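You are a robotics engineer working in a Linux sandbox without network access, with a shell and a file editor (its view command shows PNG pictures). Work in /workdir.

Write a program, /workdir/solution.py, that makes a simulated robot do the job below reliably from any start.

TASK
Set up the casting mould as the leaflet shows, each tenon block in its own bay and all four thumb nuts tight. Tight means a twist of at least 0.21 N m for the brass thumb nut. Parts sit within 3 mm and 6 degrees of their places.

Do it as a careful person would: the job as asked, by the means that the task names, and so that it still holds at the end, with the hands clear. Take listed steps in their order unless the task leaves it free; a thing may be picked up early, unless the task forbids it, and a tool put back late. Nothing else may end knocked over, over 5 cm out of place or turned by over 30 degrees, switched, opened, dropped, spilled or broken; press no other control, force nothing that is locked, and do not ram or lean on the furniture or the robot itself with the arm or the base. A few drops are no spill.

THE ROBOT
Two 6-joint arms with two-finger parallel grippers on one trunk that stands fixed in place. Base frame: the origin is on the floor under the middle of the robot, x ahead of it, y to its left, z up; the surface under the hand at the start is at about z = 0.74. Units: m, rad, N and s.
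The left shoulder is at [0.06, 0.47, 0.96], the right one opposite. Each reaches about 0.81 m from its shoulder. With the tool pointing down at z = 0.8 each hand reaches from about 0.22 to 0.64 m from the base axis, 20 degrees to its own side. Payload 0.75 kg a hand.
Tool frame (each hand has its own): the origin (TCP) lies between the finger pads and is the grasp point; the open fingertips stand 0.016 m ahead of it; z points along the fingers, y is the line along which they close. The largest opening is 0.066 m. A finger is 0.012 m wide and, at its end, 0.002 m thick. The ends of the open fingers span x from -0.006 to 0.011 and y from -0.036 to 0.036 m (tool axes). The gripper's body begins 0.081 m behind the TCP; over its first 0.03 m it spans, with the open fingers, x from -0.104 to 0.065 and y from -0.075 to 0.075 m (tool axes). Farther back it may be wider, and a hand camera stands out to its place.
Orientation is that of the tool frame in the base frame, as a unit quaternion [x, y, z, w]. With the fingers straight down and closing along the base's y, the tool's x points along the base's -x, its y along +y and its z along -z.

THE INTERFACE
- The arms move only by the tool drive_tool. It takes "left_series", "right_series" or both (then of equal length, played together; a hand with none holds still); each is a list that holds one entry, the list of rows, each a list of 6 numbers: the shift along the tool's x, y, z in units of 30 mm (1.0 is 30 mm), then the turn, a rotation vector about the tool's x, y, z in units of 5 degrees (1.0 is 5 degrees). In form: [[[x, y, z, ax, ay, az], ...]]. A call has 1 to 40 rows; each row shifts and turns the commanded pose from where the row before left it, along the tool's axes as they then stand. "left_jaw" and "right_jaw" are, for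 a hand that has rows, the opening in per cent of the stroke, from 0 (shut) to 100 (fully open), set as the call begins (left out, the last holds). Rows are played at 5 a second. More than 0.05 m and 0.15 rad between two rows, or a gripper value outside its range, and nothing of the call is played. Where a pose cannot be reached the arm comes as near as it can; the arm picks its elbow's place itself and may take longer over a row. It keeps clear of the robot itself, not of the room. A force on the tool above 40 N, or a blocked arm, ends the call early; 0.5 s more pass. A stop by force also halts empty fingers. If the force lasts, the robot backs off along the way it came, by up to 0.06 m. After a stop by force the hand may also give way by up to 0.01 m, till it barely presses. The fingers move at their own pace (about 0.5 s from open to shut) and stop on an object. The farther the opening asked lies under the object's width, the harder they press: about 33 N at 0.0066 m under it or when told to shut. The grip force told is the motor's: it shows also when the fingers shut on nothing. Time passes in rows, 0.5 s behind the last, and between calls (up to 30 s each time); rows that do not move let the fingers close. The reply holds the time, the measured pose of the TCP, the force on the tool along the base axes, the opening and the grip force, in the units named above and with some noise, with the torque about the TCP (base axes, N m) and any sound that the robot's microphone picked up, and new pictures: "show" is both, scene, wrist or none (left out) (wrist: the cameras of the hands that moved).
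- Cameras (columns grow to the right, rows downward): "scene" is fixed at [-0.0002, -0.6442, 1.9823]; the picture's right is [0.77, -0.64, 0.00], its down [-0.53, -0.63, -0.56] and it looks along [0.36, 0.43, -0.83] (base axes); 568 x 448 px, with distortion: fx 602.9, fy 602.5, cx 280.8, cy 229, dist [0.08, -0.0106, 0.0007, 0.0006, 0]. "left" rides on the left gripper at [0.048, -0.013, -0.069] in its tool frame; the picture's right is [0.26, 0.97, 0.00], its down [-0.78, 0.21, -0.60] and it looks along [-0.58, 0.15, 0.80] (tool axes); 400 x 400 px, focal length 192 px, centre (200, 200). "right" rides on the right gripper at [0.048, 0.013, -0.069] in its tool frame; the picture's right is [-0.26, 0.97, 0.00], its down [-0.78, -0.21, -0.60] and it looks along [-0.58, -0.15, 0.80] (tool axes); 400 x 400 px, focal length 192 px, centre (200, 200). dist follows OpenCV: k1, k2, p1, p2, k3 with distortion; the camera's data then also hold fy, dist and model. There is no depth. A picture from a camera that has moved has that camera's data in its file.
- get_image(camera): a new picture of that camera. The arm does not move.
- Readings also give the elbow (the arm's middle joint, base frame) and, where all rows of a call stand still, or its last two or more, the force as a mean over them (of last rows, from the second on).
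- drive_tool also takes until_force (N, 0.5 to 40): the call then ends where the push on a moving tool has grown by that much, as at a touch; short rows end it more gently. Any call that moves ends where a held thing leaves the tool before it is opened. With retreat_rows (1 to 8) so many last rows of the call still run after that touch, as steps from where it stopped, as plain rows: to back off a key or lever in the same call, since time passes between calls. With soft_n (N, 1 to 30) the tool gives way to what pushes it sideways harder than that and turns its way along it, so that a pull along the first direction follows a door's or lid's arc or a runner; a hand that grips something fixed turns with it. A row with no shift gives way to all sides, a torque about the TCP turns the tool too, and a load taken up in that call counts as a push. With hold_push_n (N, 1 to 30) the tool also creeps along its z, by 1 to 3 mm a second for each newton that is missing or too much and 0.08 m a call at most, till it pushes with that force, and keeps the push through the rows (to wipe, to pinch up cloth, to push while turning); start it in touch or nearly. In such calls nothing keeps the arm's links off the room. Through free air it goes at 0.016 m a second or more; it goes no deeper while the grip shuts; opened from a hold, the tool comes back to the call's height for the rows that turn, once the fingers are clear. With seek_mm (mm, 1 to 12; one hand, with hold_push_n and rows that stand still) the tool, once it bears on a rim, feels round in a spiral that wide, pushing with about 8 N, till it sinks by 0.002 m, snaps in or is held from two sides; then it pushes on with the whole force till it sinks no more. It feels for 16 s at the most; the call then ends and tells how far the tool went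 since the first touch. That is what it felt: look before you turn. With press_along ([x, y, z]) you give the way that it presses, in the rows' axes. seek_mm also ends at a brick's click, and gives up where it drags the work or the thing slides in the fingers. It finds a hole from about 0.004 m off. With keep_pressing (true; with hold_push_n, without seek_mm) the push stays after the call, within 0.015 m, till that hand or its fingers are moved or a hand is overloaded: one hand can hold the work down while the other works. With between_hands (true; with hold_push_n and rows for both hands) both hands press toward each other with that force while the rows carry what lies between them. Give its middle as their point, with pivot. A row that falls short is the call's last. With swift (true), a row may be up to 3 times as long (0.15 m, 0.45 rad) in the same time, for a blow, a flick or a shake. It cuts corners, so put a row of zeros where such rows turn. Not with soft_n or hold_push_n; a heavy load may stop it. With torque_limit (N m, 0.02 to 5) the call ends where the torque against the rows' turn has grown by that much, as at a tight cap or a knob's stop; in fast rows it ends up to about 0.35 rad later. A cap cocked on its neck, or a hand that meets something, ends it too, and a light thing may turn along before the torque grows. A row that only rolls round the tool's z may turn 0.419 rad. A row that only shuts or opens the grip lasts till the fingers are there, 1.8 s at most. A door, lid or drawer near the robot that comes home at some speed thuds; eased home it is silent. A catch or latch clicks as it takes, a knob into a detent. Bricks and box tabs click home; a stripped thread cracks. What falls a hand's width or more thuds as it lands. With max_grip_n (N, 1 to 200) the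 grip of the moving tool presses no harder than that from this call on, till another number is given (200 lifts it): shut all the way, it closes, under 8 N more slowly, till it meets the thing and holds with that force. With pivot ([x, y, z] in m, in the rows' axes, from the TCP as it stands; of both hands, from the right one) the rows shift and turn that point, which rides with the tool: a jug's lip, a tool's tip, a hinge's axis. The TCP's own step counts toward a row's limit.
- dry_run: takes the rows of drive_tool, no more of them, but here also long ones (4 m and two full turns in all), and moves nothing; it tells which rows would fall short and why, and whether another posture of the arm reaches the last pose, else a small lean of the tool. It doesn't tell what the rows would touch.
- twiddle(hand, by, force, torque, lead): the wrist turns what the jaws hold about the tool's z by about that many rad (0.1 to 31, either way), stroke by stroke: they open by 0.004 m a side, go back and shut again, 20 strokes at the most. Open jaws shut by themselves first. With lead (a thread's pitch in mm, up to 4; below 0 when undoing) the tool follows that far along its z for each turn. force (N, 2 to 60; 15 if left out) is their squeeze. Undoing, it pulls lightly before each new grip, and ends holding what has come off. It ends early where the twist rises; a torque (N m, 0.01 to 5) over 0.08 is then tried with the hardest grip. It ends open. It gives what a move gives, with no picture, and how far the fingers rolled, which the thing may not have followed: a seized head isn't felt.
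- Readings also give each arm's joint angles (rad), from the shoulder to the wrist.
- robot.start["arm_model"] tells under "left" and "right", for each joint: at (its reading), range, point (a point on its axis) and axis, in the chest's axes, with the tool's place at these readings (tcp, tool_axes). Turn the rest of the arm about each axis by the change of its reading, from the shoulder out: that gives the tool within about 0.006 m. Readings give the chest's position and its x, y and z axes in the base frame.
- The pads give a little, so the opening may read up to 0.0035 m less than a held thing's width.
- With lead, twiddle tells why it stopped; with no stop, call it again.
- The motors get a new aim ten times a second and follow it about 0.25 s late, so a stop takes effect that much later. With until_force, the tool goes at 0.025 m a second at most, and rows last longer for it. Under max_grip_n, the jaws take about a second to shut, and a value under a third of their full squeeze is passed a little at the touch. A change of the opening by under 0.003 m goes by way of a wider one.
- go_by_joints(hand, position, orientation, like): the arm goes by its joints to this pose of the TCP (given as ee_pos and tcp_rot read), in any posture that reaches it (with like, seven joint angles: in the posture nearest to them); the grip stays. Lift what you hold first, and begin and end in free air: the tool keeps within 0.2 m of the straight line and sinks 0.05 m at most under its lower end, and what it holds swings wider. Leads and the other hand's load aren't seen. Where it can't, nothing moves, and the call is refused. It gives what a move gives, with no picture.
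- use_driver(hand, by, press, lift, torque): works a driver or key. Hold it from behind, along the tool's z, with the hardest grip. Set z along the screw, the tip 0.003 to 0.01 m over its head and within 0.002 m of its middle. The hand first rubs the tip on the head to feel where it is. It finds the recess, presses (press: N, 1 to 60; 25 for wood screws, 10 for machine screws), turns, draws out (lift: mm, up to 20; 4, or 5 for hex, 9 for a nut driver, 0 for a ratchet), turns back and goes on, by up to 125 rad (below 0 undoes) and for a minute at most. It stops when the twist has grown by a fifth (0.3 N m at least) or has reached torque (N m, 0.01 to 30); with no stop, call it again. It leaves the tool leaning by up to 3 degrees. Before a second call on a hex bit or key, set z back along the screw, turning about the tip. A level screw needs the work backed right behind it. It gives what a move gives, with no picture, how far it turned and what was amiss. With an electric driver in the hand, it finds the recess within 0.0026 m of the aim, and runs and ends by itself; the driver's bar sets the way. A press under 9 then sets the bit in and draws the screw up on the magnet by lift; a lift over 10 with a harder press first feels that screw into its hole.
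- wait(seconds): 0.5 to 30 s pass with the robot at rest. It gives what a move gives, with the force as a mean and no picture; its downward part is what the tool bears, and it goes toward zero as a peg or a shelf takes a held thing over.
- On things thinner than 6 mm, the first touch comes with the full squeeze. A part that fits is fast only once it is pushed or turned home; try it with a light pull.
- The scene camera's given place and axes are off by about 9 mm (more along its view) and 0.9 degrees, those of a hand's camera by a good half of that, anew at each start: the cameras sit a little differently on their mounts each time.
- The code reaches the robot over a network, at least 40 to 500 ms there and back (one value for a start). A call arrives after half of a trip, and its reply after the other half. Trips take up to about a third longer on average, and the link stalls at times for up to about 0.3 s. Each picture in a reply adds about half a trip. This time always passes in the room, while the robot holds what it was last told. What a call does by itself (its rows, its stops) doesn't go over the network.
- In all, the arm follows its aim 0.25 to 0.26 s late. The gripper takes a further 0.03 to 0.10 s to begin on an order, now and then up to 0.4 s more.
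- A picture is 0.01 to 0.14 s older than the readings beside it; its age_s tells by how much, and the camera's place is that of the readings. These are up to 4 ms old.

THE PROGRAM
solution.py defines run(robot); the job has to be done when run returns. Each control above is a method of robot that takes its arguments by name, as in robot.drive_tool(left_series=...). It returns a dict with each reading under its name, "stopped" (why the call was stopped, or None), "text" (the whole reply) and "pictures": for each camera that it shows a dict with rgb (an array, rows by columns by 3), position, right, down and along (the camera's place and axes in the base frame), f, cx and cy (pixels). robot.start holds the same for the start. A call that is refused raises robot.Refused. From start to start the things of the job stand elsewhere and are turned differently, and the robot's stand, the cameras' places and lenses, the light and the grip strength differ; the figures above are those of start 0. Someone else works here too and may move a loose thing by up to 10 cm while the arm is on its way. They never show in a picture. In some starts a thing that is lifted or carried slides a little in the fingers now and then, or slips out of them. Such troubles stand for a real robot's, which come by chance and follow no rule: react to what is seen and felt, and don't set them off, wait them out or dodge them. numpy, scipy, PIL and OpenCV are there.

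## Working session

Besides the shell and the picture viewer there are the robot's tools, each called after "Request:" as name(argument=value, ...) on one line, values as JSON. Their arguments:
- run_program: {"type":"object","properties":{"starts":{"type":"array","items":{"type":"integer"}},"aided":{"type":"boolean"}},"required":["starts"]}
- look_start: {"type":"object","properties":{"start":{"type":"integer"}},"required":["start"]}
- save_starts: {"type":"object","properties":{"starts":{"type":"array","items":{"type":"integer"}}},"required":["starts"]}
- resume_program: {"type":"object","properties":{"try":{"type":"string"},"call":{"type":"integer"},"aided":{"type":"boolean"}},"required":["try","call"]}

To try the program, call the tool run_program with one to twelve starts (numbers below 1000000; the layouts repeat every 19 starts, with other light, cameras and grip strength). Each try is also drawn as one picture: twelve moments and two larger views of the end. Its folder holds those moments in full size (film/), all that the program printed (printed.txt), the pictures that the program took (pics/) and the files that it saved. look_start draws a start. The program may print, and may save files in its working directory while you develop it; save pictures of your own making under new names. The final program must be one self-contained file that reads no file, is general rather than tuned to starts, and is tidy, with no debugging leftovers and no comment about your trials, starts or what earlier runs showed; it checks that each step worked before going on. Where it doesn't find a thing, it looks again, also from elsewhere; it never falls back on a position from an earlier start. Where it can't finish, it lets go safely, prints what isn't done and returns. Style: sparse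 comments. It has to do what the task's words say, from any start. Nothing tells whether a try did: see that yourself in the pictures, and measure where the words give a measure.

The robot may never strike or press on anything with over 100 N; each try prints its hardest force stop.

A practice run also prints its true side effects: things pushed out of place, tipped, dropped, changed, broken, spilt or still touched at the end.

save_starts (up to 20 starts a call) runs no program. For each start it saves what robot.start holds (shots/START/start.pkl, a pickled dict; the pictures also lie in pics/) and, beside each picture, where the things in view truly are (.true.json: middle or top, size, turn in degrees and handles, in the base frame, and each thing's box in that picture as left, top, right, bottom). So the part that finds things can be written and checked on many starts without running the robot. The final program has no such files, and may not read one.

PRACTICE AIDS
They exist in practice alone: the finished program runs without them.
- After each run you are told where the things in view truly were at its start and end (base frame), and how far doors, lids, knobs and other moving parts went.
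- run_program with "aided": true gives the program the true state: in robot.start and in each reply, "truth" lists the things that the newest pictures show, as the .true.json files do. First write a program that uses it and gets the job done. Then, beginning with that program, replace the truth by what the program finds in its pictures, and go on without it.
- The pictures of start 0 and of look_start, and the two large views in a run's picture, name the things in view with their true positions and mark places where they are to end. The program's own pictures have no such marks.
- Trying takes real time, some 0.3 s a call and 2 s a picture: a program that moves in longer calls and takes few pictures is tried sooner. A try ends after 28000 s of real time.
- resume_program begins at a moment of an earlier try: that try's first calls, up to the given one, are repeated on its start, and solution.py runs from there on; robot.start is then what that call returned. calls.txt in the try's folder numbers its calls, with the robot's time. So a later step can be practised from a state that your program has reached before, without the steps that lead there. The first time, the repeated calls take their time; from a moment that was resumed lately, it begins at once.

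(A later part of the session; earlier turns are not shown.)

```bash
cd /workdir && cat src/h_job.py tmp/z_log.py tmp/t2.py
```

```text
# ---------------------------------------------------------------- the job

# Targets of the first looks, for the left hand: x, y and distance in mm; swing, tilt and roll in degrees.
SURVEY = [(-180, 300, 300, 0, 0, 0), (0, 400, 300, 0, 10, -30), (200, 320, 300, 0, 20, 0), (20, 200, 270, -30, 10, 20),
          (40, 20, 270, 10, 35, 0), (0, 20, 300, -30, 20, -35), (-30, 30, 260, 30, 10, 40), (-170, 20, 300, 20, 0, 0),
          (-190, 170, 300, 0, 0, 0)]


def about_pinch(cov, grip):
    """Covariance of a held part's nudge, given that of one about the point where it is pinched."""
    J = np.eye(6)
    J[:3, 3:] = np.cross(np.eye(3), grip[:3, 3] - PINCH).T
    return J @ cov @ J.T


def squared_up(kind, grip):
    """Where a part lies in the hand once the closing fingers have centred and aligned it."""
    across = grip[1, :3]
    normal = unit(across * [1, 1, 0]) if kind.is_round else np.sign(across) * (np.abs(across) == np.abs(across).max())
    axis = np.cross(grip[:3, :3] @ normal, [0, 1, 0])
    grip = pose(PINCH, rot(unit(axis) * np.arcsin(min(norm(axis), 1)))) @ pose(-PINCH) @ grip
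    grip[1, 3] = 0
    return grip


class Job:
    def __init__(self, robot):
        self.robot, self.world, self.steps = robot, World(), leaflet_steps()
        self.arms = [Arm(robot, name) for name in ('left', 'right')]

    # ------------------------------------------------ moving and looking

    def travel(self, arm, end, jaw=None):
        for other in self.arms:
            if other is not arm and not np.allclose(other.wanted, PARKED):
                self.move(other, PARKED)
        self.move(arm, end, jaw)

    def move(self, arm, end, jaw=None):
        if arm.adrift:
            arm.anchor(arm.q - lag(arm.q, -1))
        stations = route(arm, arm.q, end, max(arm.opening, jaw or 0), self.world.scene())
        if stations is None:
            raise Trouble(f'no clear way for the {arm.name} arm')
        stations = [arm.wanted] + stations
        arm.drift, arm.trim = np.eye(4), np.zeros(6)
        arm.follow([q for a, b in zip(stations, stations[1:]) for q in ramp(a, b)] + [end], jaw)

    def look(self, arm):
        """Take a picture with a hand's camera, and learn from it where the hand and its load are."""
        view, scene = arm.picture(), self.world.scene()
        arm.add_fix(view, arm.place_view(view, scene)[0])
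        arm.drift = view.T @ inv(arm.camera(view.q)[0])
        view.sort_colours(scene)
        if arm.held:
            self.check_hold(arm, view)
        return view

    def check_hold(self, arm, view):
        part, tool, found = arm.held, view.hand[0].T, []
        view.hand, turn = view.hand[:1], np.kron(np.eye(2), tool[:3, :3])
        if arm.opening < arm.width - 5:
            raise Trouble(f'the {part.kind.name} has slipped out of the fingers')
        slid = about_pinch(spread((4, 0.7, 4), (0.7, 6, 0.7)), arm.grip)
        for grip, cov in ((arm.first_grip, arm.grip_cov), (arm.grip, slid)):
            part.T = tool @ grip
            fit = locate_body(part, [view], self.world.scene() + [part], turn @ cov @ turn.T)[1]
            found.append((fit, inv(tool) @ part.kind.nearest(part.T, tool @ grip)))
        (fit, arm.grip), (other_fit, other) = found
        if other_fit > fit + 0.06:
            fit, arm.grip, arm.first_grip = other_fit, other, other
            arm.grip_cov = about_pinch(spread((1.5, 0.7, 1.5), (0.7, 2, 0.7)), other)
        part.T, part.fit = tool @ arm.grip, fit
        view.hand.append(Body(part.shape, part.T))

    def overview(self):
        """The scene camera's picture, with what the dark arms hide now filled in from the first one."""
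        first, picture = self.robot.start['pictures']['scene']['rgb'], self.robot.get_image(camera='scene')['pictures']['scene']
        lighter = cv2.blur(first.sum(2) / (picture['rgb'].sum(2) + 1.0), (3, 3)) > 1.1
        return {**picture, 'rgb': np.where(lighter[..., None], first, picture['rgb'])}

    def survey(self):
        for arm in self.arms:
            arm.anchor(PARKED)
            arm.wanted = PARKED
        tries = [(*find_tray(picture), picture) for picture in (self.overview(), self.robot.start['pictures']['scene'])]
        frame, _, picture = tries[0] if tries[0][1] > 0.8 * tries[1][1] else tries[1]
        above, ROOM.T = Sight(picture), inv(frame)
        above.T = inv(frame) @ above.T
        locate_camera(above, LANDMARKS, FURNITURE, spread(10, 0.9))
        above.sort_colours(FURNITURE)
        self.world.find_leaflet([above])
        views = []
        for arm, side in zip(self.arms, (1, -1)):
            arm.origin = inv(frame) @ arm.shoulder
            taken = []
            for x, y, distance, swing, tilt, roll in SURVEY:
                q = viewpoint(arm, np.array([x, side * y, 0]) * MM, distance * MM, FURNITURE,
                              side * swing * DEG, tilt * DEG, side * roll * DEG)
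                if q is not None:
                    self.travel(arm, q, 66)
                    taken.append(arm.picture())
            if arm.calibrate(taken) < 4:
                raise Trouble(f'the {arm.name} camera does not find the tray')
            views += taken
        for view in views:
            view.sort_colours(FURNITURE)
        self.world.find_leaflet(views + [above])
        self.world.check_racks(views + [above])
        for view in views:
            self.world.absorb(view)
        self.world.review(views)
        return views

    # ------------------------------------------------ taking and putting down

    def choose(self, seat):
        """The loose part that is easiest to bring to a seat, and the plan for it."""
        parts = sorted(self.world.loose(seat.kind), key=lambda part: norm(part.T[:3, 3] - seat.T[:3, 3]))
        for quick in (True, False):
            plans = [(plan_for(self.arms, part, seat, self.world.scene(part), quick), part) for part in parts]
            plans = [(plan, part) for plan, part in plans if plan and (plan.cost < 4 or not quick)]
            if plans:
                return min(plans, key=lambda entry: entry[0].cost)
        raise Trouble(f'no {seat.kind.name} is found within reach')

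    def approach(self, seat):
        """Hover over a part for a seat, once a close look agrees with the plan. Gives both."""
        for _ in range(5):
            plan, part = self.choose(seat)
            expected = part.T
            self.travel(plan.arm, plan.arm.solve(shifted(plan.tool, HOVER * UP)), 66)
            view = self.look(plan.arm)
            there = self.world.confirm(part, view)
            self.world.absorb(view, part)
            self.world.prune()
            if there and part in self.world.parts:
                part.T = part.kind.nearest(part.T, expected)
                plan.tool, change = part.T @ inv(expected) @ plan.tool, gap(expected, part.T)
                fits = hand_room(plan.tool, plan.opening, self.world.scene(), MM) > (-2 * MM if plan.cost > 10 else 0.2 * MM)
                if fits and norm(change[:3]) < 0.015 and norm(change[3:]) < 0.2 and np.isfinite(strain(plan.arm.solve(plan.tool))):
                    return plan, part
                part.T = part.kind.upright(part.T)
        raise Trouble(f'the {seat.kind.name} is not where it seemed to be')

    def take(self, plan, part):
        arm, kind = plan.arm, part.kind
        top = part.T[2, 3] + kind.depth(-part.T[:3, :3])
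        over = shifted(plan.tool, (top + 5 * MM - apply(plan.tool, TIPS)[:, 2].min()) * UP)
        arm.land(over, TIPS, 1.2 * MM, 4, plan.opening)
        arm.glide(plan.tool, 4 * MM)
        high = apply(arm.tool(), PINCH)[2] - apply(plan.tool, PINCH)[2]
        if high > 0.7 * MM:
            arm.press(min(high, 4 * MM))
        if arm.miss(plan.tool, TIPS) > 3 * MM or apply(arm.tool(), PINCH)[2] - apply(plan.tool, PINCH)[2] > 2.5 * MM:
            raise Trouble(f'the fingers did not get down round the {kind.name}')
        tool = arm.tool()
        arm.set_jaw(0, 3)
        if not plan.width - 4.5 < arm.opening < plan.opening - 4:
            arm.set_jaw(plan.opening)
            raise Trouble(f'the fingers did not close on the {kind.name}')
        self.world.parts.remove(part)
        arm.held, arm.width = part, plan.width
        arm.grip = arm.first_grip = squared_up(kind, inv(tool) @ part.T)
        askew, turn = norm(gap(arm.grip, inv(tool) @ part.T)[3:]) / DEG, np.kron(np.eye(2), tool[:3, :3].T)
        doubt = spread((0.8, 0.8, 0.4), 0.4) + spread(0.15 * askew, 0.5 * askew)
        arm.grip_cov = about_pinch(turn @ doubt @ turn.T + spread((0, 0, 0), (0, 0.6, 0)), arm.grip)
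        arm.glide(shifted(arm.tool(arm.wanted), HOVER * UP), 9 * MM)
        self.look(arm)

    def let_go(self, arm, opening, rise=HOVER):
        """Open the fingers and lift them clear. Gives the part, which is in the world again."""
        part = arm.held
        part.T, part.views, part.racked = arm.tool() @ arm.grip, [], False
        arm.relax()
        arm.set_jaw(opening)
        arm.held = None
        self.world.parts.append(part)
        arm.glide(shifted(arm.tool(arm.wanted), rise * UP), 7 * MM)
        return part

    def put_down(self, arm, stop):
        """Set the held part on a free spot, as near as may be to the pose `stop`."""
        kind = arm.held.kind
        site = staging_site([arm], kind, self.world.scene(), 0.6 * MM, inv(arm.grip)[None])
        if stop is not None:
            site.cost[0, :, 0] += [norm(gap(stop, T) * np.repeat([60, 8], 3)) for T in site.poses]
        k = site.best(0, 0, arm.width) if len(site.poses) else None
        if k is None:
            raise Trouble(f'no place to put the {kind.name} down')
        self.travel(arm, arm.solve(shifted(site.tool(k, 0), 0.025 * UP)))
        self.look(arm)
        tool = site.poses[k] @ inv(arm.grip)
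        arm.land(shifted(tool, 6 * MM * UP), TIPS, 2 * MM, 2)
        arm.press(0.009)
        part = self.let_go(arm, site.allows(k, 0))
        part.T = kind.upright(lying_flat(kind, part.T, Ground(self.world.scene(part), part.T[:3, 3])))

    # ------------------------------------------------ fitting

    def align(self, arm, goal, tolerance):
        """Bring the held part to a pose in free air, by sight."""
        ends = arm.held.kind.half * [(-1, 0, -1), (1, 0, -1)]
        for _ in range(3):
            arm.land(goal @ inv(arm.grip), apply(arm.grip, ends), tolerance)
            self.look(arm)
            if arm.miss(goal @ inv(arm.grip), apply(arm.grip, ends)) < 1.4 * tolerance:
                break

    def height_over(self, arm, seat):
        """How far the held part's higher end is above its seat."""
        ends = apply(arm.tool() @ arm.grip, seat.kind.half * [(-1, 0, 0), (1, 0, 0)])
        return ends[:, 2].max() - seat.T[2, 3]

    def wiggle(self, arm, radius):
        """Feel round in a growing spiral while bearing down."""
        T, share = arm.tool(arm.wanted), np.linspace(0, 1, 22)[1:]
        spiral = radius * (0.3 + 0.7 * share[:, None]) * np.column_stack([np.cos(17 * share), np.sin(17 * share), 0 * share])
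        arm.follow([arm.solve(shifted(T, d)) for d in spiral] + [arm.solve(T)] * 2)

    def insert(self, arm, seat):
        kind = seat.kind
        for attempt in range(5):
            site = seat_site([arm], seat, self.world.scene(), 0.4 * MM, inv(arm.grip)[None])
            k = site.best(0, 0, arm.width)
            if k is None:
                raise Trouble(f'the {kind.name} cannot be put in as it is held')
            goal = site.poses[k]
            up, drop = kind.upright(goal)[:3, 2], goal[2, 3] - seat.T[2, 3]
            depth = seat.entry - drop
            if attempt == 0:
                self.travel(arm, arm.solve(shifted(goal, (depth + 0.022) * up) @ inv(arm.grip)))
                self.look(arm)
            self.align(arm, shifted(goal, (depth + 4 * MM) * up), 0.45 * MM)
            first = min(depth, 8 * MM)
            arm.glide(shifted(arm.tool(arm.wanted), -(first + 8 * MM) * up), 2.5 * MM)
            for radius in (1.5 * MM, 2.5 * MM, None):
                entered = self.height_over(arm, seat) < seat.entry - 0.55 * first
                if entered or radius is None:
                    break
                self.wiggle(arm, radius)
            if entered:
                self.look(arm)
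                entered = self.height_over(arm, seat) < seat.entry - 0.5 * first
            if entered:
                if depth > first:
                    arm.glide(shifted(arm.tool(arm.wanted), -(depth - first) * up), 4 * MM)
                part = self.let_go(arm, site.allows(k, 0), HOVER + depth / 2)
                part.T, part.seat, seat.part = seat.T.copy(), seat, part
                return self.look(arm)
            arm.glide(shifted(goal, (depth + 0.012) * up) @ inv(arm.grip), 5 * MM)
            self.look(arm)
        raise Trouble(f'the {kind.name} does not go in')

    def fill(self, seat):
        while seat.part is None:
            plan, part = self.approach(seat)
            self.take(plan, part)
            if plan.direct:
                self.insert(plan.arm, seat)
            else:
                self.put_down(plan.arm, plan.stop)

import pickle, time as _t, traceback, functools
np.set_printoptions(suppress=True,linewidth=200,precision=2)
class Tap:
    """dev only: logs every call"""
    def __init__(s,r): s.r=r;s.start=r.start;s.Refused=r.Refused;s.log=[];s.tag='';s.time=0
    def __getattr__(s,n):
        def f(**k):
            o=getattr(s.r,n)(**k);s.time=o.get('time') or s.time
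            c=dict(o)
            if o.get('pictures'): c['pictures']={m:{**{a:b for a,b in p.items() if a!='rgb'},'png':cv2.imencode('.png',p['rgb'])[1]} for m,p in o['pictures'].items()}
            s.log.append((n,k,c,s.tag,[(a.aim.copy(),a.errors.copy()) for a in s.__dict__.get('arms',[])]));return o
        return f
    def save(s,**extra): pickle.dump(dict(log=s.log,start=s.start,**extra),open('log.pkl','wb'))
def pack(v): return dict(png=cv2.imencode('.png',v.rgb.astype(np.uint8))[1],T=v.T,focus=v.focus,centre=v.centre,dist=v.dist,q=getattr(v,'q',None),opening=getattr(v,'opening',None),hand=[h.T for h in v.hand])
TR=[];LOOKS=[];G={}
def note(*a): TR.append('%d t%.0f '%(len(G['R'].log),G['R'].time)+' '.join(str(x) for x in a))
def mm(x,n=1): return (np.asarray(x)*1e3).round(n).tolist()
def gp(A,B): g=gap(A,B);return '%s%s'%(mm(g[:3]),(g[3:]/DEG).round(1).tolist())
def hook(cls,name,before=None,after=None):
    f=getattr(cls,name)
    def g(s,*a,**k):
        if before: before(s,*a,**k)
        r=f(s,*a,**k)
        if after: after(s,r,*a,**k)
        return r
    setattr(cls,name,g)
def _look(job,v,arm):
    h=arm.held;LOOKS.append(dict(call=len(G['R'].log),view=pack(v),arm=arm.name,leaflet=LEAFLET.T,parts=[(KINDS.index(p.kind),p.T,p.seat is not None) for p in job.world.parts],held=h and (KINDS.index(h.kind),h.T),tool=arm.tool()))
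    T=arm.tool();note(' look#%d'%(len(LOOKS)-1),'cam%.2f'%G.get('cam',0),'drift',mm(T[:3,3]-(inv(arm.drift)@T)[:3,3]),*(('held%.2f'%h.fit,gp(G.get('grip',arm.grip),arm.grip),'at',mm(h.T[:3,3]),'w%.1f'%arm.opening) if h else ()))
    G['grip']=arm.grip
hook(Job,'look',lambda j,a:G.update(grip=a.grip),_look)
hook(Arm,'place_view',after=lambda s,r,*a:G.update(cam=r[1]))
hook(Arm,'miss',after=lambda s,r,*a:G.setdefault('m',[]).append(round(r*1e3,1)))
hook(Arm,'land',lambda s,*a,**k:G.update(m=[]),lambda s,r,*a,**k:note(' land',G['m']))
hook(Job,'height_over',after=lambda s,r,arm,seat:note(' height %.1f/%.0f'%(r*1e3,seat.entry*1e3),'xy',mm(((arm.tool()@arm.grip)[:3,3]-seat.T[:3,3])[:2])))
hook(Job,'wiggle',lambda s,*a:note(' wiggle'))
def _choose(j,r,seat):
    p,part=r;note('plan',seat.kind.name,mm(part.T[:3,3],0),'tilt%.0f'%(tilt_of(part.T)/DEG),p.arm.name,'c%.1f'%p.cost,'lean%.0f'%np.degrees(np.arccos(-p.tool[2,2])),mm(apply(inv(part.T)@p.tool,PINCH),0),'direct' if p.direct else 'stop')
hook(Job,'choose',after=_choose)
hook(World,'confirm',lambda s,p,v:G.update(T=p.T),lambda s,r,p,v:note(' confirm',r,'fit%.2f'%p.fit,gp(G['T'],p.kind.nearest(p.T,G['T']))))
hook(Job,'take',after=lambda s,r,plan,part:note(' taken',gp(inv(plan.tool)@G['pT'],plan.arm.grip)),before=lambda s,plan,part:G.update(pT=part.T))
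hook(Job,'insert',lambda s,arm,seat:note('insert',seat))
hook(Job,'put_down',lambda s,*a:note('put down'))
_T0=Trouble.__init__
def _tr(s,*a): _T0(s,*a);note('TROUBLE',*a)
Trouble.__init__=_tr
def session(robot,body):
    R=Tap(robot);G['R']=R;job=Job(R);R.arms=job.arms;t=_t.process_time()
    try: body(job)
    except Exception as e: note(traceback.format_exc()[-900:]);print('EXC',repr(e))
    print('seated',sum(s.part is not None for st in job.steps for s in st),'troubles',sum('TROUBLE' in l for l in TR),'cpu %.0f'%(_t.process_time()-t))
    R.save(looks=LOOKS,views=[pack(v) for v in G.get('V',[])]);open('trace.txt','w').write('\n'.join(TR)+'\n')
hook(Job,'survey',after=lambda j,V:(G.update(V=V),note('survey',[len(a.fixes) for a in j.arms],[len(j.world.loose(k)) for k in KINDS])))
def body(job):
    job.survey()
    for step in job.steps[:5]:
        for seat in step: job.fill(seat)
def run(robot): session(robot,body)
```

```bash
cd /workdir && cat src/g_plan.py
```

```text
# ---------------------------------------------------------------- planning

ROOM = Body(Shape().span((0, 1000), (640, 800), (700, 1400), 'none'))
HANDS = {}


def hand_at(T, opening):
    key = int(round(opening))
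    if key not in HANDS:
        HANDS[key] = hand_points(key)
    return apply(T, HANDS[key])


def leaning(heading, tilt, roll=0.0):
    return rot_z(heading) @ rot_y(-tilt) @ DOWN @ rot_z(roll)


def room_at(arm, q, opening, scene, most=0.03):
    """Clearance of the hand and its load in a posture."""
    T = arm.tool(q)
    points = hand_at(T, opening)
    if arm.held:
        points = np.vstack([points, apply(T @ arm.grip, np.vstack([arm.held.kind.rim, arm.held.kind.skin]))])
    return clearance(points, scene + [ROOM], most)


def route(arm, start, end, opening, scene, margin=0.025):
    """Postures that lead from one to another clear of everything, or None."""
    ends = [room_at(arm, q, opening, scene) for q in (start, end)]
    places = [arm.tool(q)[:3, 3] for q in (start, end)]

    def is_clear(a, b):
        for q in ramp(a, b, 0.018):
            away = [norm(arm.tool(q)[:3, 3] - place) for place in places]
            wanted = min(margin, *(room - 3 * MM + 0.15 * d for room, d in zip(ends, away)))
            if room_at(arm, q, opening, scene, wanted + MM) < wanted:
                return False
        return True

    def drawn_in(q, share):
        return np.r_[q[0], q[1:3] + share * (PARKED[1:3] + [0.2, 0.3] - q[1:3]), q[3:]]

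    def raised(q, angle):
        return q - [0, angle, 0, 0, 0, 0]

    middle = (start + end) / 2
    ways = [[]] + [[raised(middle, a)] for a in (0.08, 0.2)]
    ways += [[raised(start, a), raised(end, a)] for a in (0.1, 0.2)]
    for share, a in itertools.product((0.25, 0.5, 1.0), (0.0, 0.15)):
        ways += [[drawn_in(raised(q, a), share) for q in vias] for vias in ([middle], [start, end])]
        ways += [[raised(start, 0.15), drawn_in(start, share), drawn_in(end, share), raised(end, 0.15)]] * (a > 0)
    for vias in ways:
        stations = [start] + vias + [end]
        if all(is_clear(a, b) for a, b in zip(stations, stations[1:])):
            return stations[1:]
    return None


def viewpoint(arm, target, distance, scene, swing=0.0, tilt=10 * DEG, roll=0.0):
    """A posture from which the hand's camera sees a point just beyond the fingertips, or None."""
    camera = nudged(arm.mount, arm.errors[12:])
    spot = apply(camera, distance * unit(np.array([0, -0.3, 1])))
    toward = target - arm.base[:3, 3]
    choices = np.array(list(itertools.product(np.arange(-90, 91, 15), np.arange(-30, 61, 10)))) * DEG
    R = np.array([leaning(np.arctan2(toward[1], toward[0]) + a, b, roll) for a, b in choices])
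    poses = poses_of(target - R @ spot, R)
    q = arm.solve(poses)
    cost = strain(q) + 2 * ((choices - [swing, tilt]) ** 2).sum(1)
    for k in np.argsort(cost)[:40]:
        eye = (poses[k] @ camera)[:3, 3]
        if np.isfinite(cost[k]) and clearance(hand_at(poses[k], 66), scene + [ROOM]) > 0.025:
            if cast(scene, eye, (target - eye)[None])[0][0] > 1 - 0.03 / distance:
                return q[k]
    return None


PINCH = np.array([2.5, 0, 12]) * MM
TIPS = np.array([(x, 0, 16) for x in (-2.3, 7.3)]) * MM
BULK = hand_points(10)[ConvexHull(hand_points(10)).vertices]
SKEWS = list(itertools.product((0, -7, 7), repeat=2))
HOVER = 0.045


class Grasps:
    """The ways to hold a kind of part: the tool's poses in the part's frame, the widths in mm, and costs."""

    def __init__(self, kind):
        rows = []
        for axis, along, across in self.pinches(kind):
            long, short = (k for k in range(3) if k != axis)
            closing, step = np.eye(3)[axis], 5 if kind.is_round else 10
            for sign, angle in itertools.product((1,) if kind.is_round else (1, -1), np.arange(0, 360, step) * DEG):
                ahead = rot(closing * angle) @ np.eye(3)[short]
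                R = np.column_stack([np.cross(sign * closing, ahead), sign * closing, ahead])
                for u, w in itertools.product(along, across):
                    point = (u * np.eye(3)[long] + w * np.eye(3)[short]) * MM
                    if kind is NUT or w * ahead[short] <= 0 and (kind not in BLOCKS or u * ahead[long] <= 0):
                        shallow = abs(w) * MM / kind.half[short]
                        cost = 0.35 * (u / (12 if kind in BLOCKS else 30)) ** 2 + 0.5 * shallow ** 2
                        rows.append((pose(point - R @ PINCH, R), 2 * kind.half[axis] / MM, cost))
        self.tools, self.widths, self.costs = (np.array(column) for column in zip(*rows))

    @staticmethod
    def pinches(kind):
        """For each axis that the fingers may close along: where they may pinch, along and across the part (mm)."""
        def both(*values):
            return sorted({sign * value for value in values for sign in (1, -1)})

        if kind in BLOCKS:
            return [(0, both(0, 7), both(0, 7)), (1, both(0, 10), both(0, 7)), (2, both(0, 10), both(0, 7))]
        return {END_WALL: [(1, both(0, 8, 39, 47, 54), both(8, 15))],
                BAY_WALL: [(1, both(0, 12, 24, 36, 46, 55, 63), both(7, 14))],
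                BAR: [(1, both(0, 15, 30, 45, 60), both(0, 1.5, 3))],
                WASHER: [(1, [0], both(0, 1.5, 3))],
                NUT: [(1, [0], [2, 4])]}[kind]


GRASPS = {kind: Grasps(kind) for kind in KINDS}


def spun(kind, T):
    return [T @ pose(R=rot_z(a * DEG)) for a in range(0, 360, 10 if kind.is_round else 360)]


def hand_room(T, opening, scene, most):
    """Clearance of the hand, where the bulk behind the fingers needs four times as much as they do."""
    points = hand_at(np.eye(4), opening)
    near = points[:, 2] > -0.035
    points = apply(T, points)
    room = clearance(points[near], scene, most)
    return min(room, clearance(points[~near], scene, 4 * most) / 4) if room > -3 * MM else room


class Site:
    """Poses that a part may have, and what it costs each arm to be there with each grasp."""

    def __init__(self, arms, kind, poses, surcharges, scene, gaps, rise, margin, tools=None, skews=SKEWS[:1]):
        self.kind, self.scene, self.gaps, self.margin, self.known = kind, scene + [ROOM], gaps, margin, {}
        self.widths = GRASPS[kind].widths
        self.tools = GRASPS[kind].tools if tools is None else tools
        twists = np.array([pose(PINCH) @ pose(R=rot(np.array([a, 0, b]) * DEG)) @ pose(-PINCH) for a, b in skews])
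        self.poses, self.twists = np.repeat(poses, len(skews), 0), np.tile(twists, (len(poses), 1, 1))
        surcharges = np.add.outer(surcharges * np.ones(len(poses)), 0.15 * norm(skews, axis=1)).ravel()
        self.cost = np.full((len(arms), len(self.poses), len(self.tools)), np.inf, np.float32)
        for k, (where, twist) in enumerate(zip(self.poses, self.twists)):
            T = where @ self.tools @ twist
            bottom = where[2, 3] - kind.depth(where[:3, :3])
            lean = np.arccos(-T[:, 2, 2].clip(-1, 1))
            fine = (lean < 66 * DEG) & ((T[:, 2, :3] @ TIPS.T).min(1) + T[:, 2, 3] > bottom)
            fine &= (T[:, 2, :3] @ BULK.T).min(1) + T[:, 2, 3] > TABLE_Z
            low, high = T[fine], T[fine] + pose(rise * UP) - np.eye(4)
            for a, arm in enumerate(arms):
                self.cost[a, k, fine] = (np.maximum(strain(arm.solve(low)), strain(arm.solve(high)))
                                         + 0.6 * lean[fine] ** 2 + surcharges[k])

    def tool(self, k, n):
        return self.poses[k] @ self.tools[n] @ self.twists[k]

    def allows(self, k, n, width=None):
        """The widest opening that leaves the hand room, or 0; then that grasp is struck off."""
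        if (k, n) not in self.known:
            T, width, scene = self.tool(k, n), width or self.widths[n], self.scene + [Body(self.kind.shape, self.poses[k])]
            margin = self.margin
            openings = [min(width + 2 * g, 66) for g in self.gaps] * int(hand_room(T, width, self.scene, margin) >= margin)
            self.known[k, n] = next((o for o in openings if hand_room(T, o, scene, margin) >= margin), 0)
            if not self.known[k, n]:
                self.cost[:, k, n] = np.inf
        return self.known[k, n]

    def best(self, a, n, width=None):
        """The cheapest pose that an arm can serve with a grasp, or None."""
        while np.isfinite(self.cost[a, :, n].min()):
            k = self.cost[a, :, n].argmin()
            if self.allows(k, n, width):
                return k
        return None


def seat_site(arms, seat, scene, margin, tools=None):
    """The poses in which a part may be let go: in its seat, or far enough in to slide the rest of the way."""
    kind, poses, surcharges = seat.kind, [], []
    ways = {BAY_WALL: [(0, 0), (6, 0), (14, 0), (24, 0), (31, 4), (31, -4), (34, 6), (34, -6), (36, 8), (36, -8)],
            BAR: [(0, 0), (3, 0), (8, 0)], WASHER: [(0, 0), (2, 0), (6, 0)]}
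    for drop, tilt in ways.get(kind, [(0, 0)]):
        middle = pose(((seat.entry + drop * MM) / 2 - kind.half[2]) * UP)
        T = seat.T @ middle @ pose(R=rot_x(tilt * DEG)) @ inv(middle) @ pose(drop * MM * UP)
        alike = [same for turn in kind.turns for same in spun(kind, T @ turn)]
        poses, surcharges = poses + alike, surcharges + [drop / 16 + abs(tilt) / 8] * len(alike)
    return Site(arms, kind, poses, np.array(surcharges), scene, (6, 4, 2.5), 0.03, margin, tools)


def staging_site(arms, kind, scene, margin, tools=None):
    """Free, level places where a part can be put down to be taken anew."""
    rests = [turn[:3, :3] for turn in kind.turns]
    if kind in BLOCKS:
        rests = [rot_x(a * DEG) for a in range(0, 360, 90)]
    elif kind is NUT:
        rests += [rot_y(np.pi / 2), rot_y(-np.pi / 2)]
    spots = [(x, y) for y in (-40, 40, -120, 120, -200, 200, -290, 290) for x in (-185, -225)]
    spots += [(x, y) for y in (-290, 250) for x in (-50, 40)]
    poses, used = [], []
    for spot in np.array(spots) * MM:
        level = level_under(np.r_[spot, 0.2], FURNITURE)
        if len(used) > 6 or any(norm(spot - other) < 0.06 for other in used):
            continue
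        for R in (rot_z(yaw * DEG) @ rest for yaw in range(0, 360, 30) for rest in rests):
            T = pose((*spot, level + kind.depth(R)), R)
            outline = apply(T, kind.rim)
            outline[:, 2] = level + 0.008
            if outline[:, 0].min() > -0.29 and clearance(outline, [body for body in scene if body is not TABLE], 0.02) > (
                    0.018 if level < -MM else 0.007) and clearance(outline, [b for b in scene if isinstance(b, Part)]) > 0.02:
                poses.append(T)
        used += [spot] * any(np.allclose(T[:2, 3], spot) for T in poses)
    surcharges = np.array([2.0 * (kind.is_round and abs(T[2, 2]) < 0.5) for T in poses])
    return Site(arms, kind, np.reshape(poses, (-1, 4, 4)), surcharges, scene, (8, 5), HOVER, margin, tools)


class Plan:
    """The first leg of a part's way to its seat: who takes it how, and where it is put down if not in its seat."""

    def __init__(self, cost, arm, tool, width, opening, direct=False, stop=None):
        self.cost, self.arm, self.tool, self.width, self.opening = cost, arm, tool, width, opening
        self.direct, self.stop = direct, stop


def direct_plan(arms, source, target, costs):
    total = source.cost.min(1) + 1.5 * target.cost.min(1) + costs
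    while np.isfinite(total.min()):
        a, n = np.unravel_index(total.argmin(), total.shape)
        k = source.best(a, n) if target.best(a, n) is not None else None
        cost = source.cost[a, :, n].min() + 1.5 * target.cost[a, :, n].min() + costs[n]
        if k is not None and cost <= total[a, n]:
            return Plan(cost, arms[a], source.tool(k, n), source.widths[n], source.allows(k, n), True)
        total[a, n] = cost if k is not None else np.inf
    return None


def staged_plan(arms, source, staging, target, costs, stops):
    """The cheapest way to the seat with so many stops on the table."""
    for site in (source, target):
        for a, n in np.argwhere(np.isfinite(site.cost.min(1))):
            site.best(a, n)
    while len(staging.poses):
        holding, resting = [1.5 * target.cost.min(1) + costs], []
        for _ in range(stops):
            resting.append((staging.cost + holding[-1][:, None]).min((0, 2)) + 2.0)
            holding.append((staging.cost + resting[-1][:, None]).min(1) + 0.5 * costs)
        total = source.cost.min(1) + holding.pop()
        if not np.isfinite(total.min()):
            break
        first = a, n = np.unravel_index(total.argmin(), total.shape)
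        visits = []
        while resting:
            k = (staging.cost[a, :, n] + resting.pop()).argmin()
            visits.append((k, n))
            a, n = np.unravel_index((staging.cost[:, k] + holding.pop()).argmin(), total.shape)
            visits.append((k, n))
        if all([staging.allows(*visit) for visit in visits]):
            (a, n), k = first, source.best(*first)
            return Plan(total.min(), arms[a], source.tool(k, n), source.widths[n], source.allows(k, n),
                        stop=staging.poses[visits[0][0]])
    return None


def awkward_plan(arms, part, scene):
    """A shallow or askew hold on a part that no regular grasp reaches, to carry it to a better place."""
    kind, plans = part.kind, []
    arm = min(arms, key=lambda arm: norm(arm.base[:3, 3] - part.T[:3, 3]))
    outward = part.T[:3, 3] - arm.base[:3, 3]
    pad = np.array([(x, 0, z) for x in np.linspace(-2, 7, 5) for z in (15.5, 13, 10, 7)]) * MM

    def hold(x, axis):
        R = rot_z(x[0]) @ rot_x(x[1]) @ leaning(0, x[2], np.pi * (x[6] > 0))
        closing = R[:, 1] @ part.T[:3, :3]
        normal = unit(closing * [1, 1, 0]) if kind.is_round else np.eye(3)[axis]
        T = pose(apply(part.T, x[3:6] - normal * (x[3:6] @ normal)) - R @ PINCH, R)
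        skew, width = np.arccos(min(abs(closing @ normal), 1)), 2 * kind.half[axis] / MM
        return T, skew, width, min(width + 9 + 40 * skew, 66)

    def merit(x, axis):
        T, skew, _, opening = hold(x, axis)
        q, inside = arm.solve(T), kind.half - np.abs(apply(inv(part.T) @ T, pad))
        if kind.is_round:
            inside[:, 0] = 7.5 * MM - norm(kind.half[:2] - inside[:, :2], axis=1)
        bite = inside[:, [0, 2] if kind.is_round else np.arange(3) != axis].min(1).max() / MM
        beyond = np.maximum(q - UPPER, LOWER - q) + 0.015
        flaws = 200 * beyond.clip(0).sum() + 2 * max(3.5 - bite, 0) + 30 * max(skew - 0.45, 0)
        value = 0.3 * min(bite, 6) - 3 * skew - 20 * norm(x[3:6]) - flaws
        if flaws > 8:
            return value - 8
        return value + min(hand_room(T, opening, scene + [ROOM, part], 2 * MM), hand_room(T, opening - 8, scene, 2 * MM)) / MM

    for axis in [1] if kind.is_round else [k for k in range(3) if kind.half[k] < 0.025 and abs(part.T[2, k]) < 0.7]:
        for _ in range(2):
            x, value = climb(lambda swarm: np.array([merit(x, axis) for x in swarm]),
                             (np.arctan2(outward[1], outward[0]), 0, 0.55, *(0.6 * kind.half * part.T[2, :3]), -0.7),
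                             np.array([0.7, 0.2, 0.25, *(0.45 * kind.half), 1]), 300, 8)
            T, _, width, opening = hold(x, axis)
            if value > -2 and np.isfinite(strain(arm.solve(T))):
                plans.append(Plan(20 - value, arm, T, width, opening))
    return min(plans, key=lambda plan: plan.cost, default=None)


def plan_for(arms, part, seat, scene, quick=False):
    """How to begin bringing a part to its seat, or None. A dear direct way is weighed against ways with stops."""
    kind, costs = part.kind, GRASPS[part.kind].costs
    for margin in (1.4 * MM, 0.6 * MM):
        source = Site(arms, kind, spun(kind, part.T), 0, scene, (9, 6, 4), HOVER, margin, skews=SKEWS)
        target = seat_site(arms, seat, scene, margin)
        plans = [direct_plan(arms, source, target, costs)]
        if quick:
            return plans[0]
        if plans[0] is None or plans[0].cost > 4:
            staging = staging_site(arms, kind, scene, margin)
            for stops in (1, 2, 3):
                if stops == 1 or not any(plans):
                    plans.append(staged_plan(arms, source, staging, target, costs, stops))
        if any(plans):
            return min(filter(None, plans), key=lambda plan: plan.cost)
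    return awkward_plan(arms, part, scene)
```

```bash
cd /workdir && cat src/e_world.py
```

```text
# ---------------------------------------------------------------- finding things

class Sight(View):
    """A view that also knows how strongly each pixel speaks for or against each hue."""

    def sort_colours(self, scene):
        grid = np.mgrid[4:self.size[0]:8, 4:self.size[1]:8].reshape(2, -1).T
        _, stuff, normal, _ = cast(scene + self.hand, self.T[:3, 3], self.rays(grid))
        log = np.log(self.smooth + 12)
        cast_of = log[grid[:, 1], grid[:, 0]] - LOG_COLOUR[stuff]
        wooden = np.isin(stuff, [MATERIAL['table'], MATERIAL['tray']])
        wood = wooden & (normal[:, 2] > 0.9) & (np.ptp(cast_of, axis=1) < 0.3)
        log -= np.median(cast_of[wood], 0) if wood.sum() > 20 else 0
        u, v, light = log[..., 0] - log[..., 1], log[..., 2] - log[..., 1], log.max(2) - np.log(112)
        glare = np.where((self.smooth.max(2) > 225) & (light > 0.65), (-10 * v).clip(0, 0.4), -1)
        scores = {'red': (u - 0.50) / 0.12, 'green': np.minimum(-u - 0.03, -v - 0.1) / 0.07,
                  'blue': (cv2.GaussianBlur(v, (0, 0), 0.8) - 0.18) / 0.1, 'gold': np.maximum((-v - 0.62) / 0.12, glare),
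                  'pale': np.minimum.reduce([(0.15 - np.abs(u)) / 0.05, (0.21 - np.abs(v)) / 0.06, (light - 0.05) / 0.1])}
        weight = ((light + 0.9) / 0.3).clip(0, 1)
        dark_grey = (np.hypot(u, v) < 0.17) & (light < -0.35)
        self.hues = {hue: (score.clip(-1, 1) * weight * np.where(dark_grey, 0.3, 1)).astype(np.float32)
                     for hue, score in scores.items()}
        # The plies on the blue block's sides blur to grey, which stands out from wood only.
        wooden = cv2.resize(wooden.reshape(-1, len(range(4, self.size[1], 8))).T.astype(np.uint8), self.size) > 0
        beside_blue = cv2.dilate(cv2.erode(self.hues['blue'], np.ones((2, 2))), np.ones((31, 31))) > 0.5
        plies = beside_blue & (cv2.blur(v - u, (3, 3)) > -0.22) & (cv2.blur(light, (3, 3)) < 0.15)
        self.hues['blue'] = np.where(plies, np.maximum(self.hues['blue'], 0.6 * wooden), self.hues['blue'])

    def render(self, scene):
        """Depth and owner of every pixel, at half resolution."""
        shape = (self.size[1] // 2, self.size[0] // 2)
        grid = np.indices(shape)[::-1].reshape(2, -1).T * 2 + 0.5
        depth, _, _, owner = cast(scene + self.hand, self.T[:3, 3], self.rays(grid))
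        return depth.reshape(shape), owner.reshape(shape)

    def overlap(self, kind, poses, evidence, depth):
        """For each pose of a part: the evidence summed over its outline, and its visible area in pixels."""
        R, p = poses[:, :3, :3].transpose(0, 2, 1), poses[:, None, :3, 3] - self.T[:3, 3]
        points = kind.skin @ R + p
        facing = -np.einsum('nki,nki->nk', kind.normals @ R, points)
        z = np.maximum(points @ self.T[:3, 2], 1e-3)
        pixel = np.rint(self.project(points + self.T[:3, 3])).astype(int)
        x, y = pixel[..., 0].clip(0, self.size[0] - 1), pixel[..., 1].clip(0, self.size[1] - 1)
        seen = (x == pixel[..., 0]) & (y == pixel[..., 1]) & (depth[y // 2, x // 2] > z - 5 * MM)
        area = kind.areas * facing.clip(0) * self.focus[0] ** 2 / z ** 3 * seen
        return (area * evidence[y, x]).sum(1), area.sum(1)


def climb(merit, mean, sigma, count=250, rounds=6):
    """Maximise by sampling ever more closely about the best samples. Gives the best one and its merit."""
    best = np.array([mean], float)
    for k in range(rounds):
        parents = best[RANDOM.integers(len(best), size=count)]
        swarm = np.vstack([best, parents + RANDOM.standard_normal(parents.shape) * sigma * 0.55 ** k])
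        merits = merit(swarm)
        best = swarm[np.argsort(-merits)[:12]]
    return best[0], merits.max()


def poses_of(positions, R):
    T = np.tile(np.eye(4), (len(positions), 1, 1))
    T[:, :3, 3], T[:, :3, :3] = positions, R
    return T


def turns_by(vectors):
    return Rotation.from_rotvec(vectors).as_matrix()


class Ground:
    """Heights of whatever a thing could rest on, round a point."""

    def __init__(self, scene, centre):
        self.corner = centre[:2] - 0.15
        xy = self.corner + np.indices((101, 101)).reshape(2, -1).T * 3 * MM
        eye = np.array([*centre[:2], 20.0])
        rays = np.column_stack([xy, np.zeros(len(xy))]) - eye
        depth = cast([body for body in scene if body not in STUD_BODIES + [CLIPS]], eye, rays)[0]
        self.heights = np.where(np.isfinite(depth), eye[2] * (1 - depth), TABLE_Z).reshape(101, 101)

    def __call__(self, points):
        cell = np.rint((points[..., :2] - self.corner) / (3 * MM)).astype(int).clip(0, 100)
        return self.heights[cell[..., 0], cell[..., 1]]


def overlaps(kind, poses, seen):
    return sum(np.array(view.overlap(kind, poses, evidence, depth)) for view, evidence, depth in seen)


def best_resting(kind, R, near, ground, seen):
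    """Where a part that lies in the attitude R covers the most evidence."""
    def poses(x):
        return poses_of(np.column_stack([x[:, :2], ground(x) + kind.depth(R)]), turns_by(x[:, 2:] * UP) @ R)

    sigma = np.array([*[0.004 + 0.2 * kind.half.max()] * 2, 1.8 if kind.is_round or kind is END_WALL else 1.0])
    x, _ = climb(lambda x: overlaps(kind, poses(x), seen)[0], (*near[:2], 0), sigma, *((70, 5) if kind.is_round else (150, 7)))
    return poses(x[None])[0]


def best_leaning(kind, start, slant, ground, seen):
    """The pose near a first guess, at any tilt, in which a part touches the ground and covers the most evidence."""
    def poses(x):
        return poses_of(start[:3, 3] + x[:, :3], turns_by(x[:, 3:]) @ start[:3, :3])

    def merit(x):
        T = poses(x)
        rim = kind.rim @ T[:, :3, :3].transpose(0, 2, 1) + T[:, None, :3, 3]
        afloat = np.abs((rim[..., 2] - ground(rim)).min(1))
        score, area = overlaps(kind, T, seen)
        return score / (area.mean() + 1) - 0.015 * (afloat / MM - 1.5).clip(0)

    return poses(climb(merit, np.zeros(6), np.r_[[3 * MM] * 3, [1.5 * slant] * 3], 120, 6)[0][None])[0]


def lying_flat(kind, T, ground):
    """The nearest pose in which a part rests on level ground."""
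    up = T[2, :3]
    if kind.is_round:
        ups = [np.r_[unit(up[:2] + 1e-9) * norm(R[2, :2]), (R @ turn[:3, :3])[2, 2]] for R in kind.rests for turn in kind.turns]
    else:
        ups = np.vstack([np.eye(3), -np.eye(3)])
    axis = T[:3, :3] @ max(ups, key=lambda candidate: candidate @ up)
    R = rot(unit(np.cross(axis, UP)) * np.arccos(min(axis[2], 1))) @ T[:3, :3]
    level = np.percentile(ground(apply(pose(T[:3, 3], R), kind.rim * 0.9)), 95)
    return pose((*T[:2, 3], level + kind.depth(R)), R)


def find_tray(picture):
    """The working frame in the base frame, from a picture that shows the tray and the plate."""
    view, cell = Sight(picture), 6 * MM
    x, y = np.meshgrid(np.arange(0.0, 1.1, cell), np.arange(-0.8, 0.8, cell), indexing='ij')
    pixels = view.project(np.dstack([x, y, np.full_like(x, TRAY_HEIGHT + 8 * MM)]))
    log = np.log(view.colours(pixels) + 12)
    yellowish = (log[..., 1] - log[..., 2]).clip(-0.1, 0.5)
    light = log[..., 1] - np.median(log[..., 1])
    wood = (yellowish * (light + 0.3).clip(0, 0.8) * view.inside(pixels)).astype(np.float32)
    gx, gy = np.meshgrid(np.arange(-40, 41) * cell, np.arange(-80, 81) * cell, indexing='ij')
    best = (-1, None)
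    for yaw in np.arange(-24, 25, 3) * DEG:
        local = np.dstack([gx, gy, 0 * gx]) @ rot_z(yaw)
        on_tray, on_plate = (((local > body.shape.low) & (local < body.shape.high))[..., :2].all(2) for body in (TRAY, PLATE))
        match = cv2.matchTemplate(wood, (on_tray & ~on_plate).astype(np.float32), cv2.TM_CCOEFF_NORMED)
        i, j = np.unravel_index(match.argmax(), match.shape)
        if match[i, j] > best[0]:
            best = (match[i, j], pose((x[i + 40, j + 80], y[i + 40, j + 80], TRAY_HEIGHT), rot_z(yaw)))
    told, view.T = view.T, inv(best[1]) @ view.T
    _, fit = locate_camera(view, LANDMARKS, FURNITURE, spread(10, 0.9))
    ahead = view.project([[0, 0, 0], [0, 0.1, 0], [0, -0.1, 0]])
    view.T = told
    middle, left, right = view.on_level(ahead, TRAY_HEIGHT)
    return pose(middle, rot_z(np.arctan2(right[0] - left[0], left[1] - right[1]))), fit


class World:
    """What is known of the things on the table."""

    def __init__(self):
        self.parts = []

    def scene(self, *without):
        return [body for body in FURNITURE + self.parts if body not in without]

    def loose(self, kind):
        return [part for part in self.parts if part.kind is kind and part.seat is None]

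    def find_leaflet(self, views):
        strip = np.array([(0, y, h) for y in range(-205, 206, 10) for h in (-12, 8, 20, 40)]) * MM @ LEAFLET_LEAN.T
        sign = np.tile([-1, 1, 1, 1], len(strip) // 4)
        seen = [(view, view.render(self.scene(LEAFLET, TABLE))[0]) for view in views]

        def merit(x):
            points = strip @ turns_by(x[:, 2:] * UP).transpose(0, 2, 1) + (x * [1, 1, 0] - 7 * MM * UP)[:, None]
            total = 0
            for view, depth in seen:
                pixel = view.project(points)
                u, v = np.rint(pixel).astype(int).clip(0, view.size - 1).transpose(2, 0, 1)
                total += (view.hues['pale'][v, u] * sign * view.inside(pixel) * np.isinf(depth[v // 2, u // 2])).sum(1)
            return total

        x, _ = climb(merit, (0.2, 0.0, 0.0), np.array([0.015, 0.1, 3 * DEG]), 600, 7)
        LEAFLET.T = pose((*x[:2], -7 * MM), rot_z(x[2]))
        locate_body(LEAFLET, views, self.scene(), spread((5, 8, 1), (0.1, 0.5, 1.2)))

    def coverage(self, part, view):
        """The share of a part's visible outline that has its hue, and that outline's area."""
        hue = view.hues[part.kind.hue]
        points = apply(part.T, part.kind.skin)
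        facing = ((part.kind.normals @ part.T[:3, :3].T) * (view.T[:3, 3] - points)).sum(1)
        z = (points - view.T[:3, 3]) @ view.T[:3, 2]
        pixel = view.project(points)
        seen = (facing > 0) & view.inside(pixel, 1) & (z > 0.02)
        if seen.any():
            seen[seen] = cast(self.scene(part) + view.hand, view.T[:3, 3], points[seen] - view.T[:3, 3])[0] > 0.99
        if not seen.any():
            return 0.0, 0.0
        area = (part.kind.areas * facing * view.focus[0] ** 2 / z ** 3)[seen]
        x, y = np.rint(pixel[seen]).astype(int).T
        return np.average(hue[y, x] > 0, weights=area), area.sum()

    def coverage_in(self, part, views):
        share, area = np.array([self.coverage(part, view) for view in views]).T
        return share @ area / max(area.sum(), 1)

    def missing(self):
        return [kind for kind in KINDS if sum(part.kind is kind for part in self.parts) < kind.count]

    def check_racks(self, views):
        for kind, T in RACKED:
            self.parts.append(Part(kind, T.copy()))
        for part in self.parts[::-1]:
            part.fit, part.racked = locate_body(part, views, self.scene(), spread((1, 2, 0.2), (0.3, 0.3, 0.7)))[1], True
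            if part.fit < 0.22 or self.coverage_in(part, views) < 0.4:
                self.parts.remove(part)

    def absorb(self, view, *spared):
        """Forget the parts that a view shows to be gone, and add those that it shows anew."""
        for part in [part for part in self.parts if part.seat is None and part not in spared]:
            share, area = self.coverage(part, view)
            distance = norm(part.T[:3, 3] - view.T[:3, 3])
            if area > max(2 * part.kind.quarter * (view.focus[0] / distance) ** 2, 60) and distance < 0.45:
                if share < 0.2:
                    self.parts.remove(part)
                elif len(part.views) == 1:
                    self.refit(part, part.views + [view])
        self.discover(view, [kind for kind in KINDS if sum(part.kind is kind and (part.racked or bool(part.seat)) for part in self.parts) < kind.count])

    def discover(self, view, kinds):
        scene = self.scene()
        depth, owner = view.render(scene)
        hit = view.T[:3, 3] + view.rays(np.indices(depth.shape)[::-1].reshape(2, -1).T * 2 + 0.5) * depth.reshape(-1, 1).clip(0, 9)
        near = ((hit > [-0.3, -0.66, -0.02]) & (hit < [0.36, 0.5, 0.2])).all(1).reshape(depth.shape)
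        barred = ~near | (owner >= len(scene)) | (owner == scene.index(LEAFLET))
        for hue in ('blue', 'green', 'red', 'pale', 'gold'):
            if hue not in [kind.hue for kind in kinds]:
                continue
            alike = [k for k, body in enumerate(scene) if body in STUD_BODIES
                     or isinstance(body, Part) and (body.kind.hue == hue or hue in ('pale', 'gold'))]
            known = cv2.dilate((barred | np.isin(owner, alike)).astype(np.uint8), np.ones((3, 3))).repeat(2, 0).repeat(2, 1) > 0
            evidence = np.where(known, view.hues[hue].clip(max=0), view.hues[hue])
            count, labels, stats, centres = cv2.connectedComponentsWithStats(
                cv2.morphologyEx((evidence > 0.1).astype(np.uint8), cv2.MORPH_OPEN, np.ones((2, 2))))
            for k in sorted(range(1, count), key=lambda k: -stats[k, 4])[:10]:
                blob = np.argwhere((labels == k) & (evidence > 0))[:, ::-1]
                for _ in range(3):
                    part = self.explain(view, [kind for kind in kinds if kind.hue == hue], blob, evidence, depth) if len(blob) > 14 else None
                    if part is None:
                        break
                    hull = cv2.convexHull(np.rint(view.project(apply(part.T, part.kind.rim))).clip(-9999, 9999).astype(np.int32))
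                    taken = cv2.dilate(cv2.fillConvexPoly(np.zeros(evidence.shape, np.uint8), hull, 1), np.ones((5, 5))) > 0
                    evidence[taken] = evidence[taken].clip(max=0)
                    blob = blob[evidence[blob[:, 1], blob[:, 0]] > 0]

    def explain(self, view, kinds, blob, evidence, depth):
        """Add the resting part that best covers a blob of unexplained pixels, if any does."""
        middle = blob[norm(blob - blob.mean(0), axis=1).argmin()]
        ray, distance = view.rays(middle)[0], depth[middle[1] // 2, middle[0] // 2]
        foot, scale = view.T[:3, 3] + ray * distance, (view.focus[0] / distance) ** 2
        kinds = [kind for kind in kinds if len(blob) > 0.8 * kind.quarter * scale]
        if not kinds:
            return None
        ground, seen, found = Ground(self.scene(), foot), [(view, cv2.GaussianBlur(evidence, (0, 0), 0.8), depth)], []
        for kind in kinds:
            for R in kind.rests:
                T = best_resting(kind, R, foot + ray * kind.depth(R) / ray[2], ground, seen)
                score, area = overlaps(kind, T[None], seen)[:, 0]
                if score > max(0.3 * area, 10) and area > 1.2 * kind.quarter * scale:
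                    found.append((score * (1 if R is kind.rests[0] else 0.85), kind, T))
        if not found:
            return None
        _, kind, T = max(found, key=lambda entry: entry[0])
        part, before = Part(kind, T), self.parts
        rivals = self.crossing(part)
        if any(rival.seat or rival.kind.quarter > kind.quarter for rival in rivals):
            return None
        self.parts = [other for other in before if other not in rivals] + [part]
        if self.refit(part, [view]) < max([0.15] + [0.8 * rival.fit for rival in rivals if rival.kind is kind]):
            self.parts = before
            return None
        return part

    def crossing(self, part):
        """The other parts that would share a part's space."""
        return [other for other in self.parts if other is not part and any(
            clearance(apply(a.T, a.kind.skin * 0.6), [b]) < 0 for a, b in ((part, other), (other, part)))]

    def review(self, views):
        """Fit each loose part to the views that show it best, and drop the doubtful and the surplus ones."""
        for part in [part for part in self.parts if part.seat is None and not part.racked]:
            share, area = np.array([self.coverage(part, view) for view in views]).T
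            best = [views[k] for k in np.argsort(-area)[:4] if area[k] > 0.08 * area.max()]
            if not best or self.refit(part, best, thorough=True) < 0.15 or self.coverage_in(part, views) < 0.4:
                self.parts.remove(part)
        self.prune()

    def prune(self):
        for part in sorted(self.parts, key=lambda part: part.fit):
            surplus = sum(other.kind is part.kind for other in self.parts) > part.kind.count
            if part.seat is None and not part.racked and (surplus or self.crossing(part)):
                self.parts.remove(part)

    def refit(self, part, views, thorough=False):
        """Sharpen a loose part's pose in some views. Gives the support that its edges find."""
        kind, scene, start = part.kind, self.scene(), part.T
        part.views, part.racked = views, False
        ground, slant, results = Ground(self.scene(part), start[:3, 3]), np.clip(0.2 / kind.half.max(), 2, 15), []

        def is_level(T):
            return np.ptp(ground(T[:3, 3] + (kind.rim @ T[:3, :3].T) * np.linspace(0.3, 1, 4)[:, None, None])) < 2 * MM

        def settle(T):
            part.T = lying_flat(kind, T, ground)
            fit = locate_body(part, views, scene, spread((3, 3, 0.3), (0.2, 0.2, slant)))[1]
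            results.append((fit, 0.06 * is_level(part.T) + 0.03 * (part.T[2, 2] > 0.9), part.T))
            return fit * is_level(part.T)

        def polish(T):
            part.T = T
            fit = locate_body(part, views, scene, spread(2, slant * 0.4))[1]
            results.append((fit, -0.25 * is_level(part.T), part.T))

        if settle(start) < 0.45 or thorough:
            seen = [(view, *self.evidence_for(part, view)) for view in views]
            rested = [best_resting(kind, R, start[:3, 3], ground, seen) for R in kind.rests]
            order = np.argsort(-overlaps(kind, np.array(rested), seen)[0])
            for T in rested + [rested[0] @ pose(R=rot_z(np.pi / (1 + (kind in BLOCKS))))] * (kind in BLOCKS + [END_WALL]):
                settle(T)
            if not all(map(is_level, [start, rested[0]])) or max(result[0] for result in results) < 0.3:
                polish(start)
                for T in (start, rested[0], rested[order[0] or order[1]]):
                    polish(best_leaning(kind, T, slant * DEG, ground, seen))
            scores = overlaps(kind, np.array([T for *_, T in results]), seen)[0]
            results = [(fit, bonus + score / max(scores.max(), 1), T) for (fit, bonus, T), score in zip(results, scores)]
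        part.fit, _, T = max(results, key=lambda result: result[0] + result[1])
        part.T = kind.upright(T)
        if kind in BLOCKS and abs(T[2, 0]) < 0.7:
            top = max((kind.upright(T @ pose(R=rot_x(a))) for a in (0, np.pi / 2)), key=lambda face: face[2, 2])
            part.T = top @ pose(R=rot_x(np.pi / 2 * (self.stripes(top, part.views) > 0.03)))
        return part.fit

    def confirm(self, part, view):
        """Refit a loose part with a close view. Gives whether it is still about there."""
        share, area = self.coverage(part, view)
        if area < 150:
            return True
        if share > 0.65:
            if part.racked:
                locate_body(part, [view], self.scene(), spread((1, 1, 0.2), (0.3, 0.3, 0.7)))
            else:
                self.refit(part, [view] + part.views[:2])
            if self.support(part, view) > 0.3 and self.coverage(part, view)[0] > 0.7:
                return True
        if share > 0.2 and self.refit(part, [view], thorough=True) > 0.2 and self.coverage(part, view)[0] > 0.6:
            return True
        self.parts.remove(part)
        return False

    def support(self, body, view):
        """How well a body's edges lie on those of a picture, from 0 to 1."""
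        edges = Edges(view, [body], self.scene(body) + [body] + view.hand, 3.0).search(3)
        fit = (edges.score * np.exp(-0.5 * (edges.offset / 0.8) ** 2)).max(1, initial=0)
        return float(np.average(fit, weights=edges.weight)) if len(fit) else 0.0

    def evidence_for(self, part, view):
        """A view's evidence for a part, less what other parts account for, and the depth of what may hide it."""
        scene = self.scene(part, TABLE)
        depth, owner = view.render(scene)
        hue = view.hues[part.kind.hue]
        alike = [k for k, body in enumerate(scene) if body is LEAFLET or body in self.parts and body.kind.hue == part.kind.hue]
        known = np.isin(owner, alike).repeat(2, 0).repeat(2, 1)
        return cv2.GaussianBlur(np.where(known, hue.clip(max=0), hue), (0, 0), 0.8), depth

    @staticmethod
    def stripes(T, views):
        """Contrast of the plies across a block's upper face. They show on its sides, not on its top."""
        grid = np.dstack([*np.meshgrid(np.linspace(-15, 15, 9), np.linspace(-11, 11, 33), indexing='ij'), np.full((9, 33), 16)])
        points, found = apply(T, grid * MM), [0.0]
        for view in views:
            to_face, pixels = points.reshape(-1, 3) - view.T[:3, 3], view.project(points)
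            if view.inside(pixels).all() and norm(pixels[4, 0] - pixels[4, -1]) > 12:
                if (cast(view.hand, view.T[:3, 3], to_face)[0] > 1).all():
                    profile = np.median(np.log(view.colours(pixels) + 12).mean(2), 0)
                    ticks = np.arange(len(profile))
                    found.append((profile - np.polyval(np.polyfit(ticks, profile, 1), ticks)).std())
        return np.median(found[1:] or found)
```

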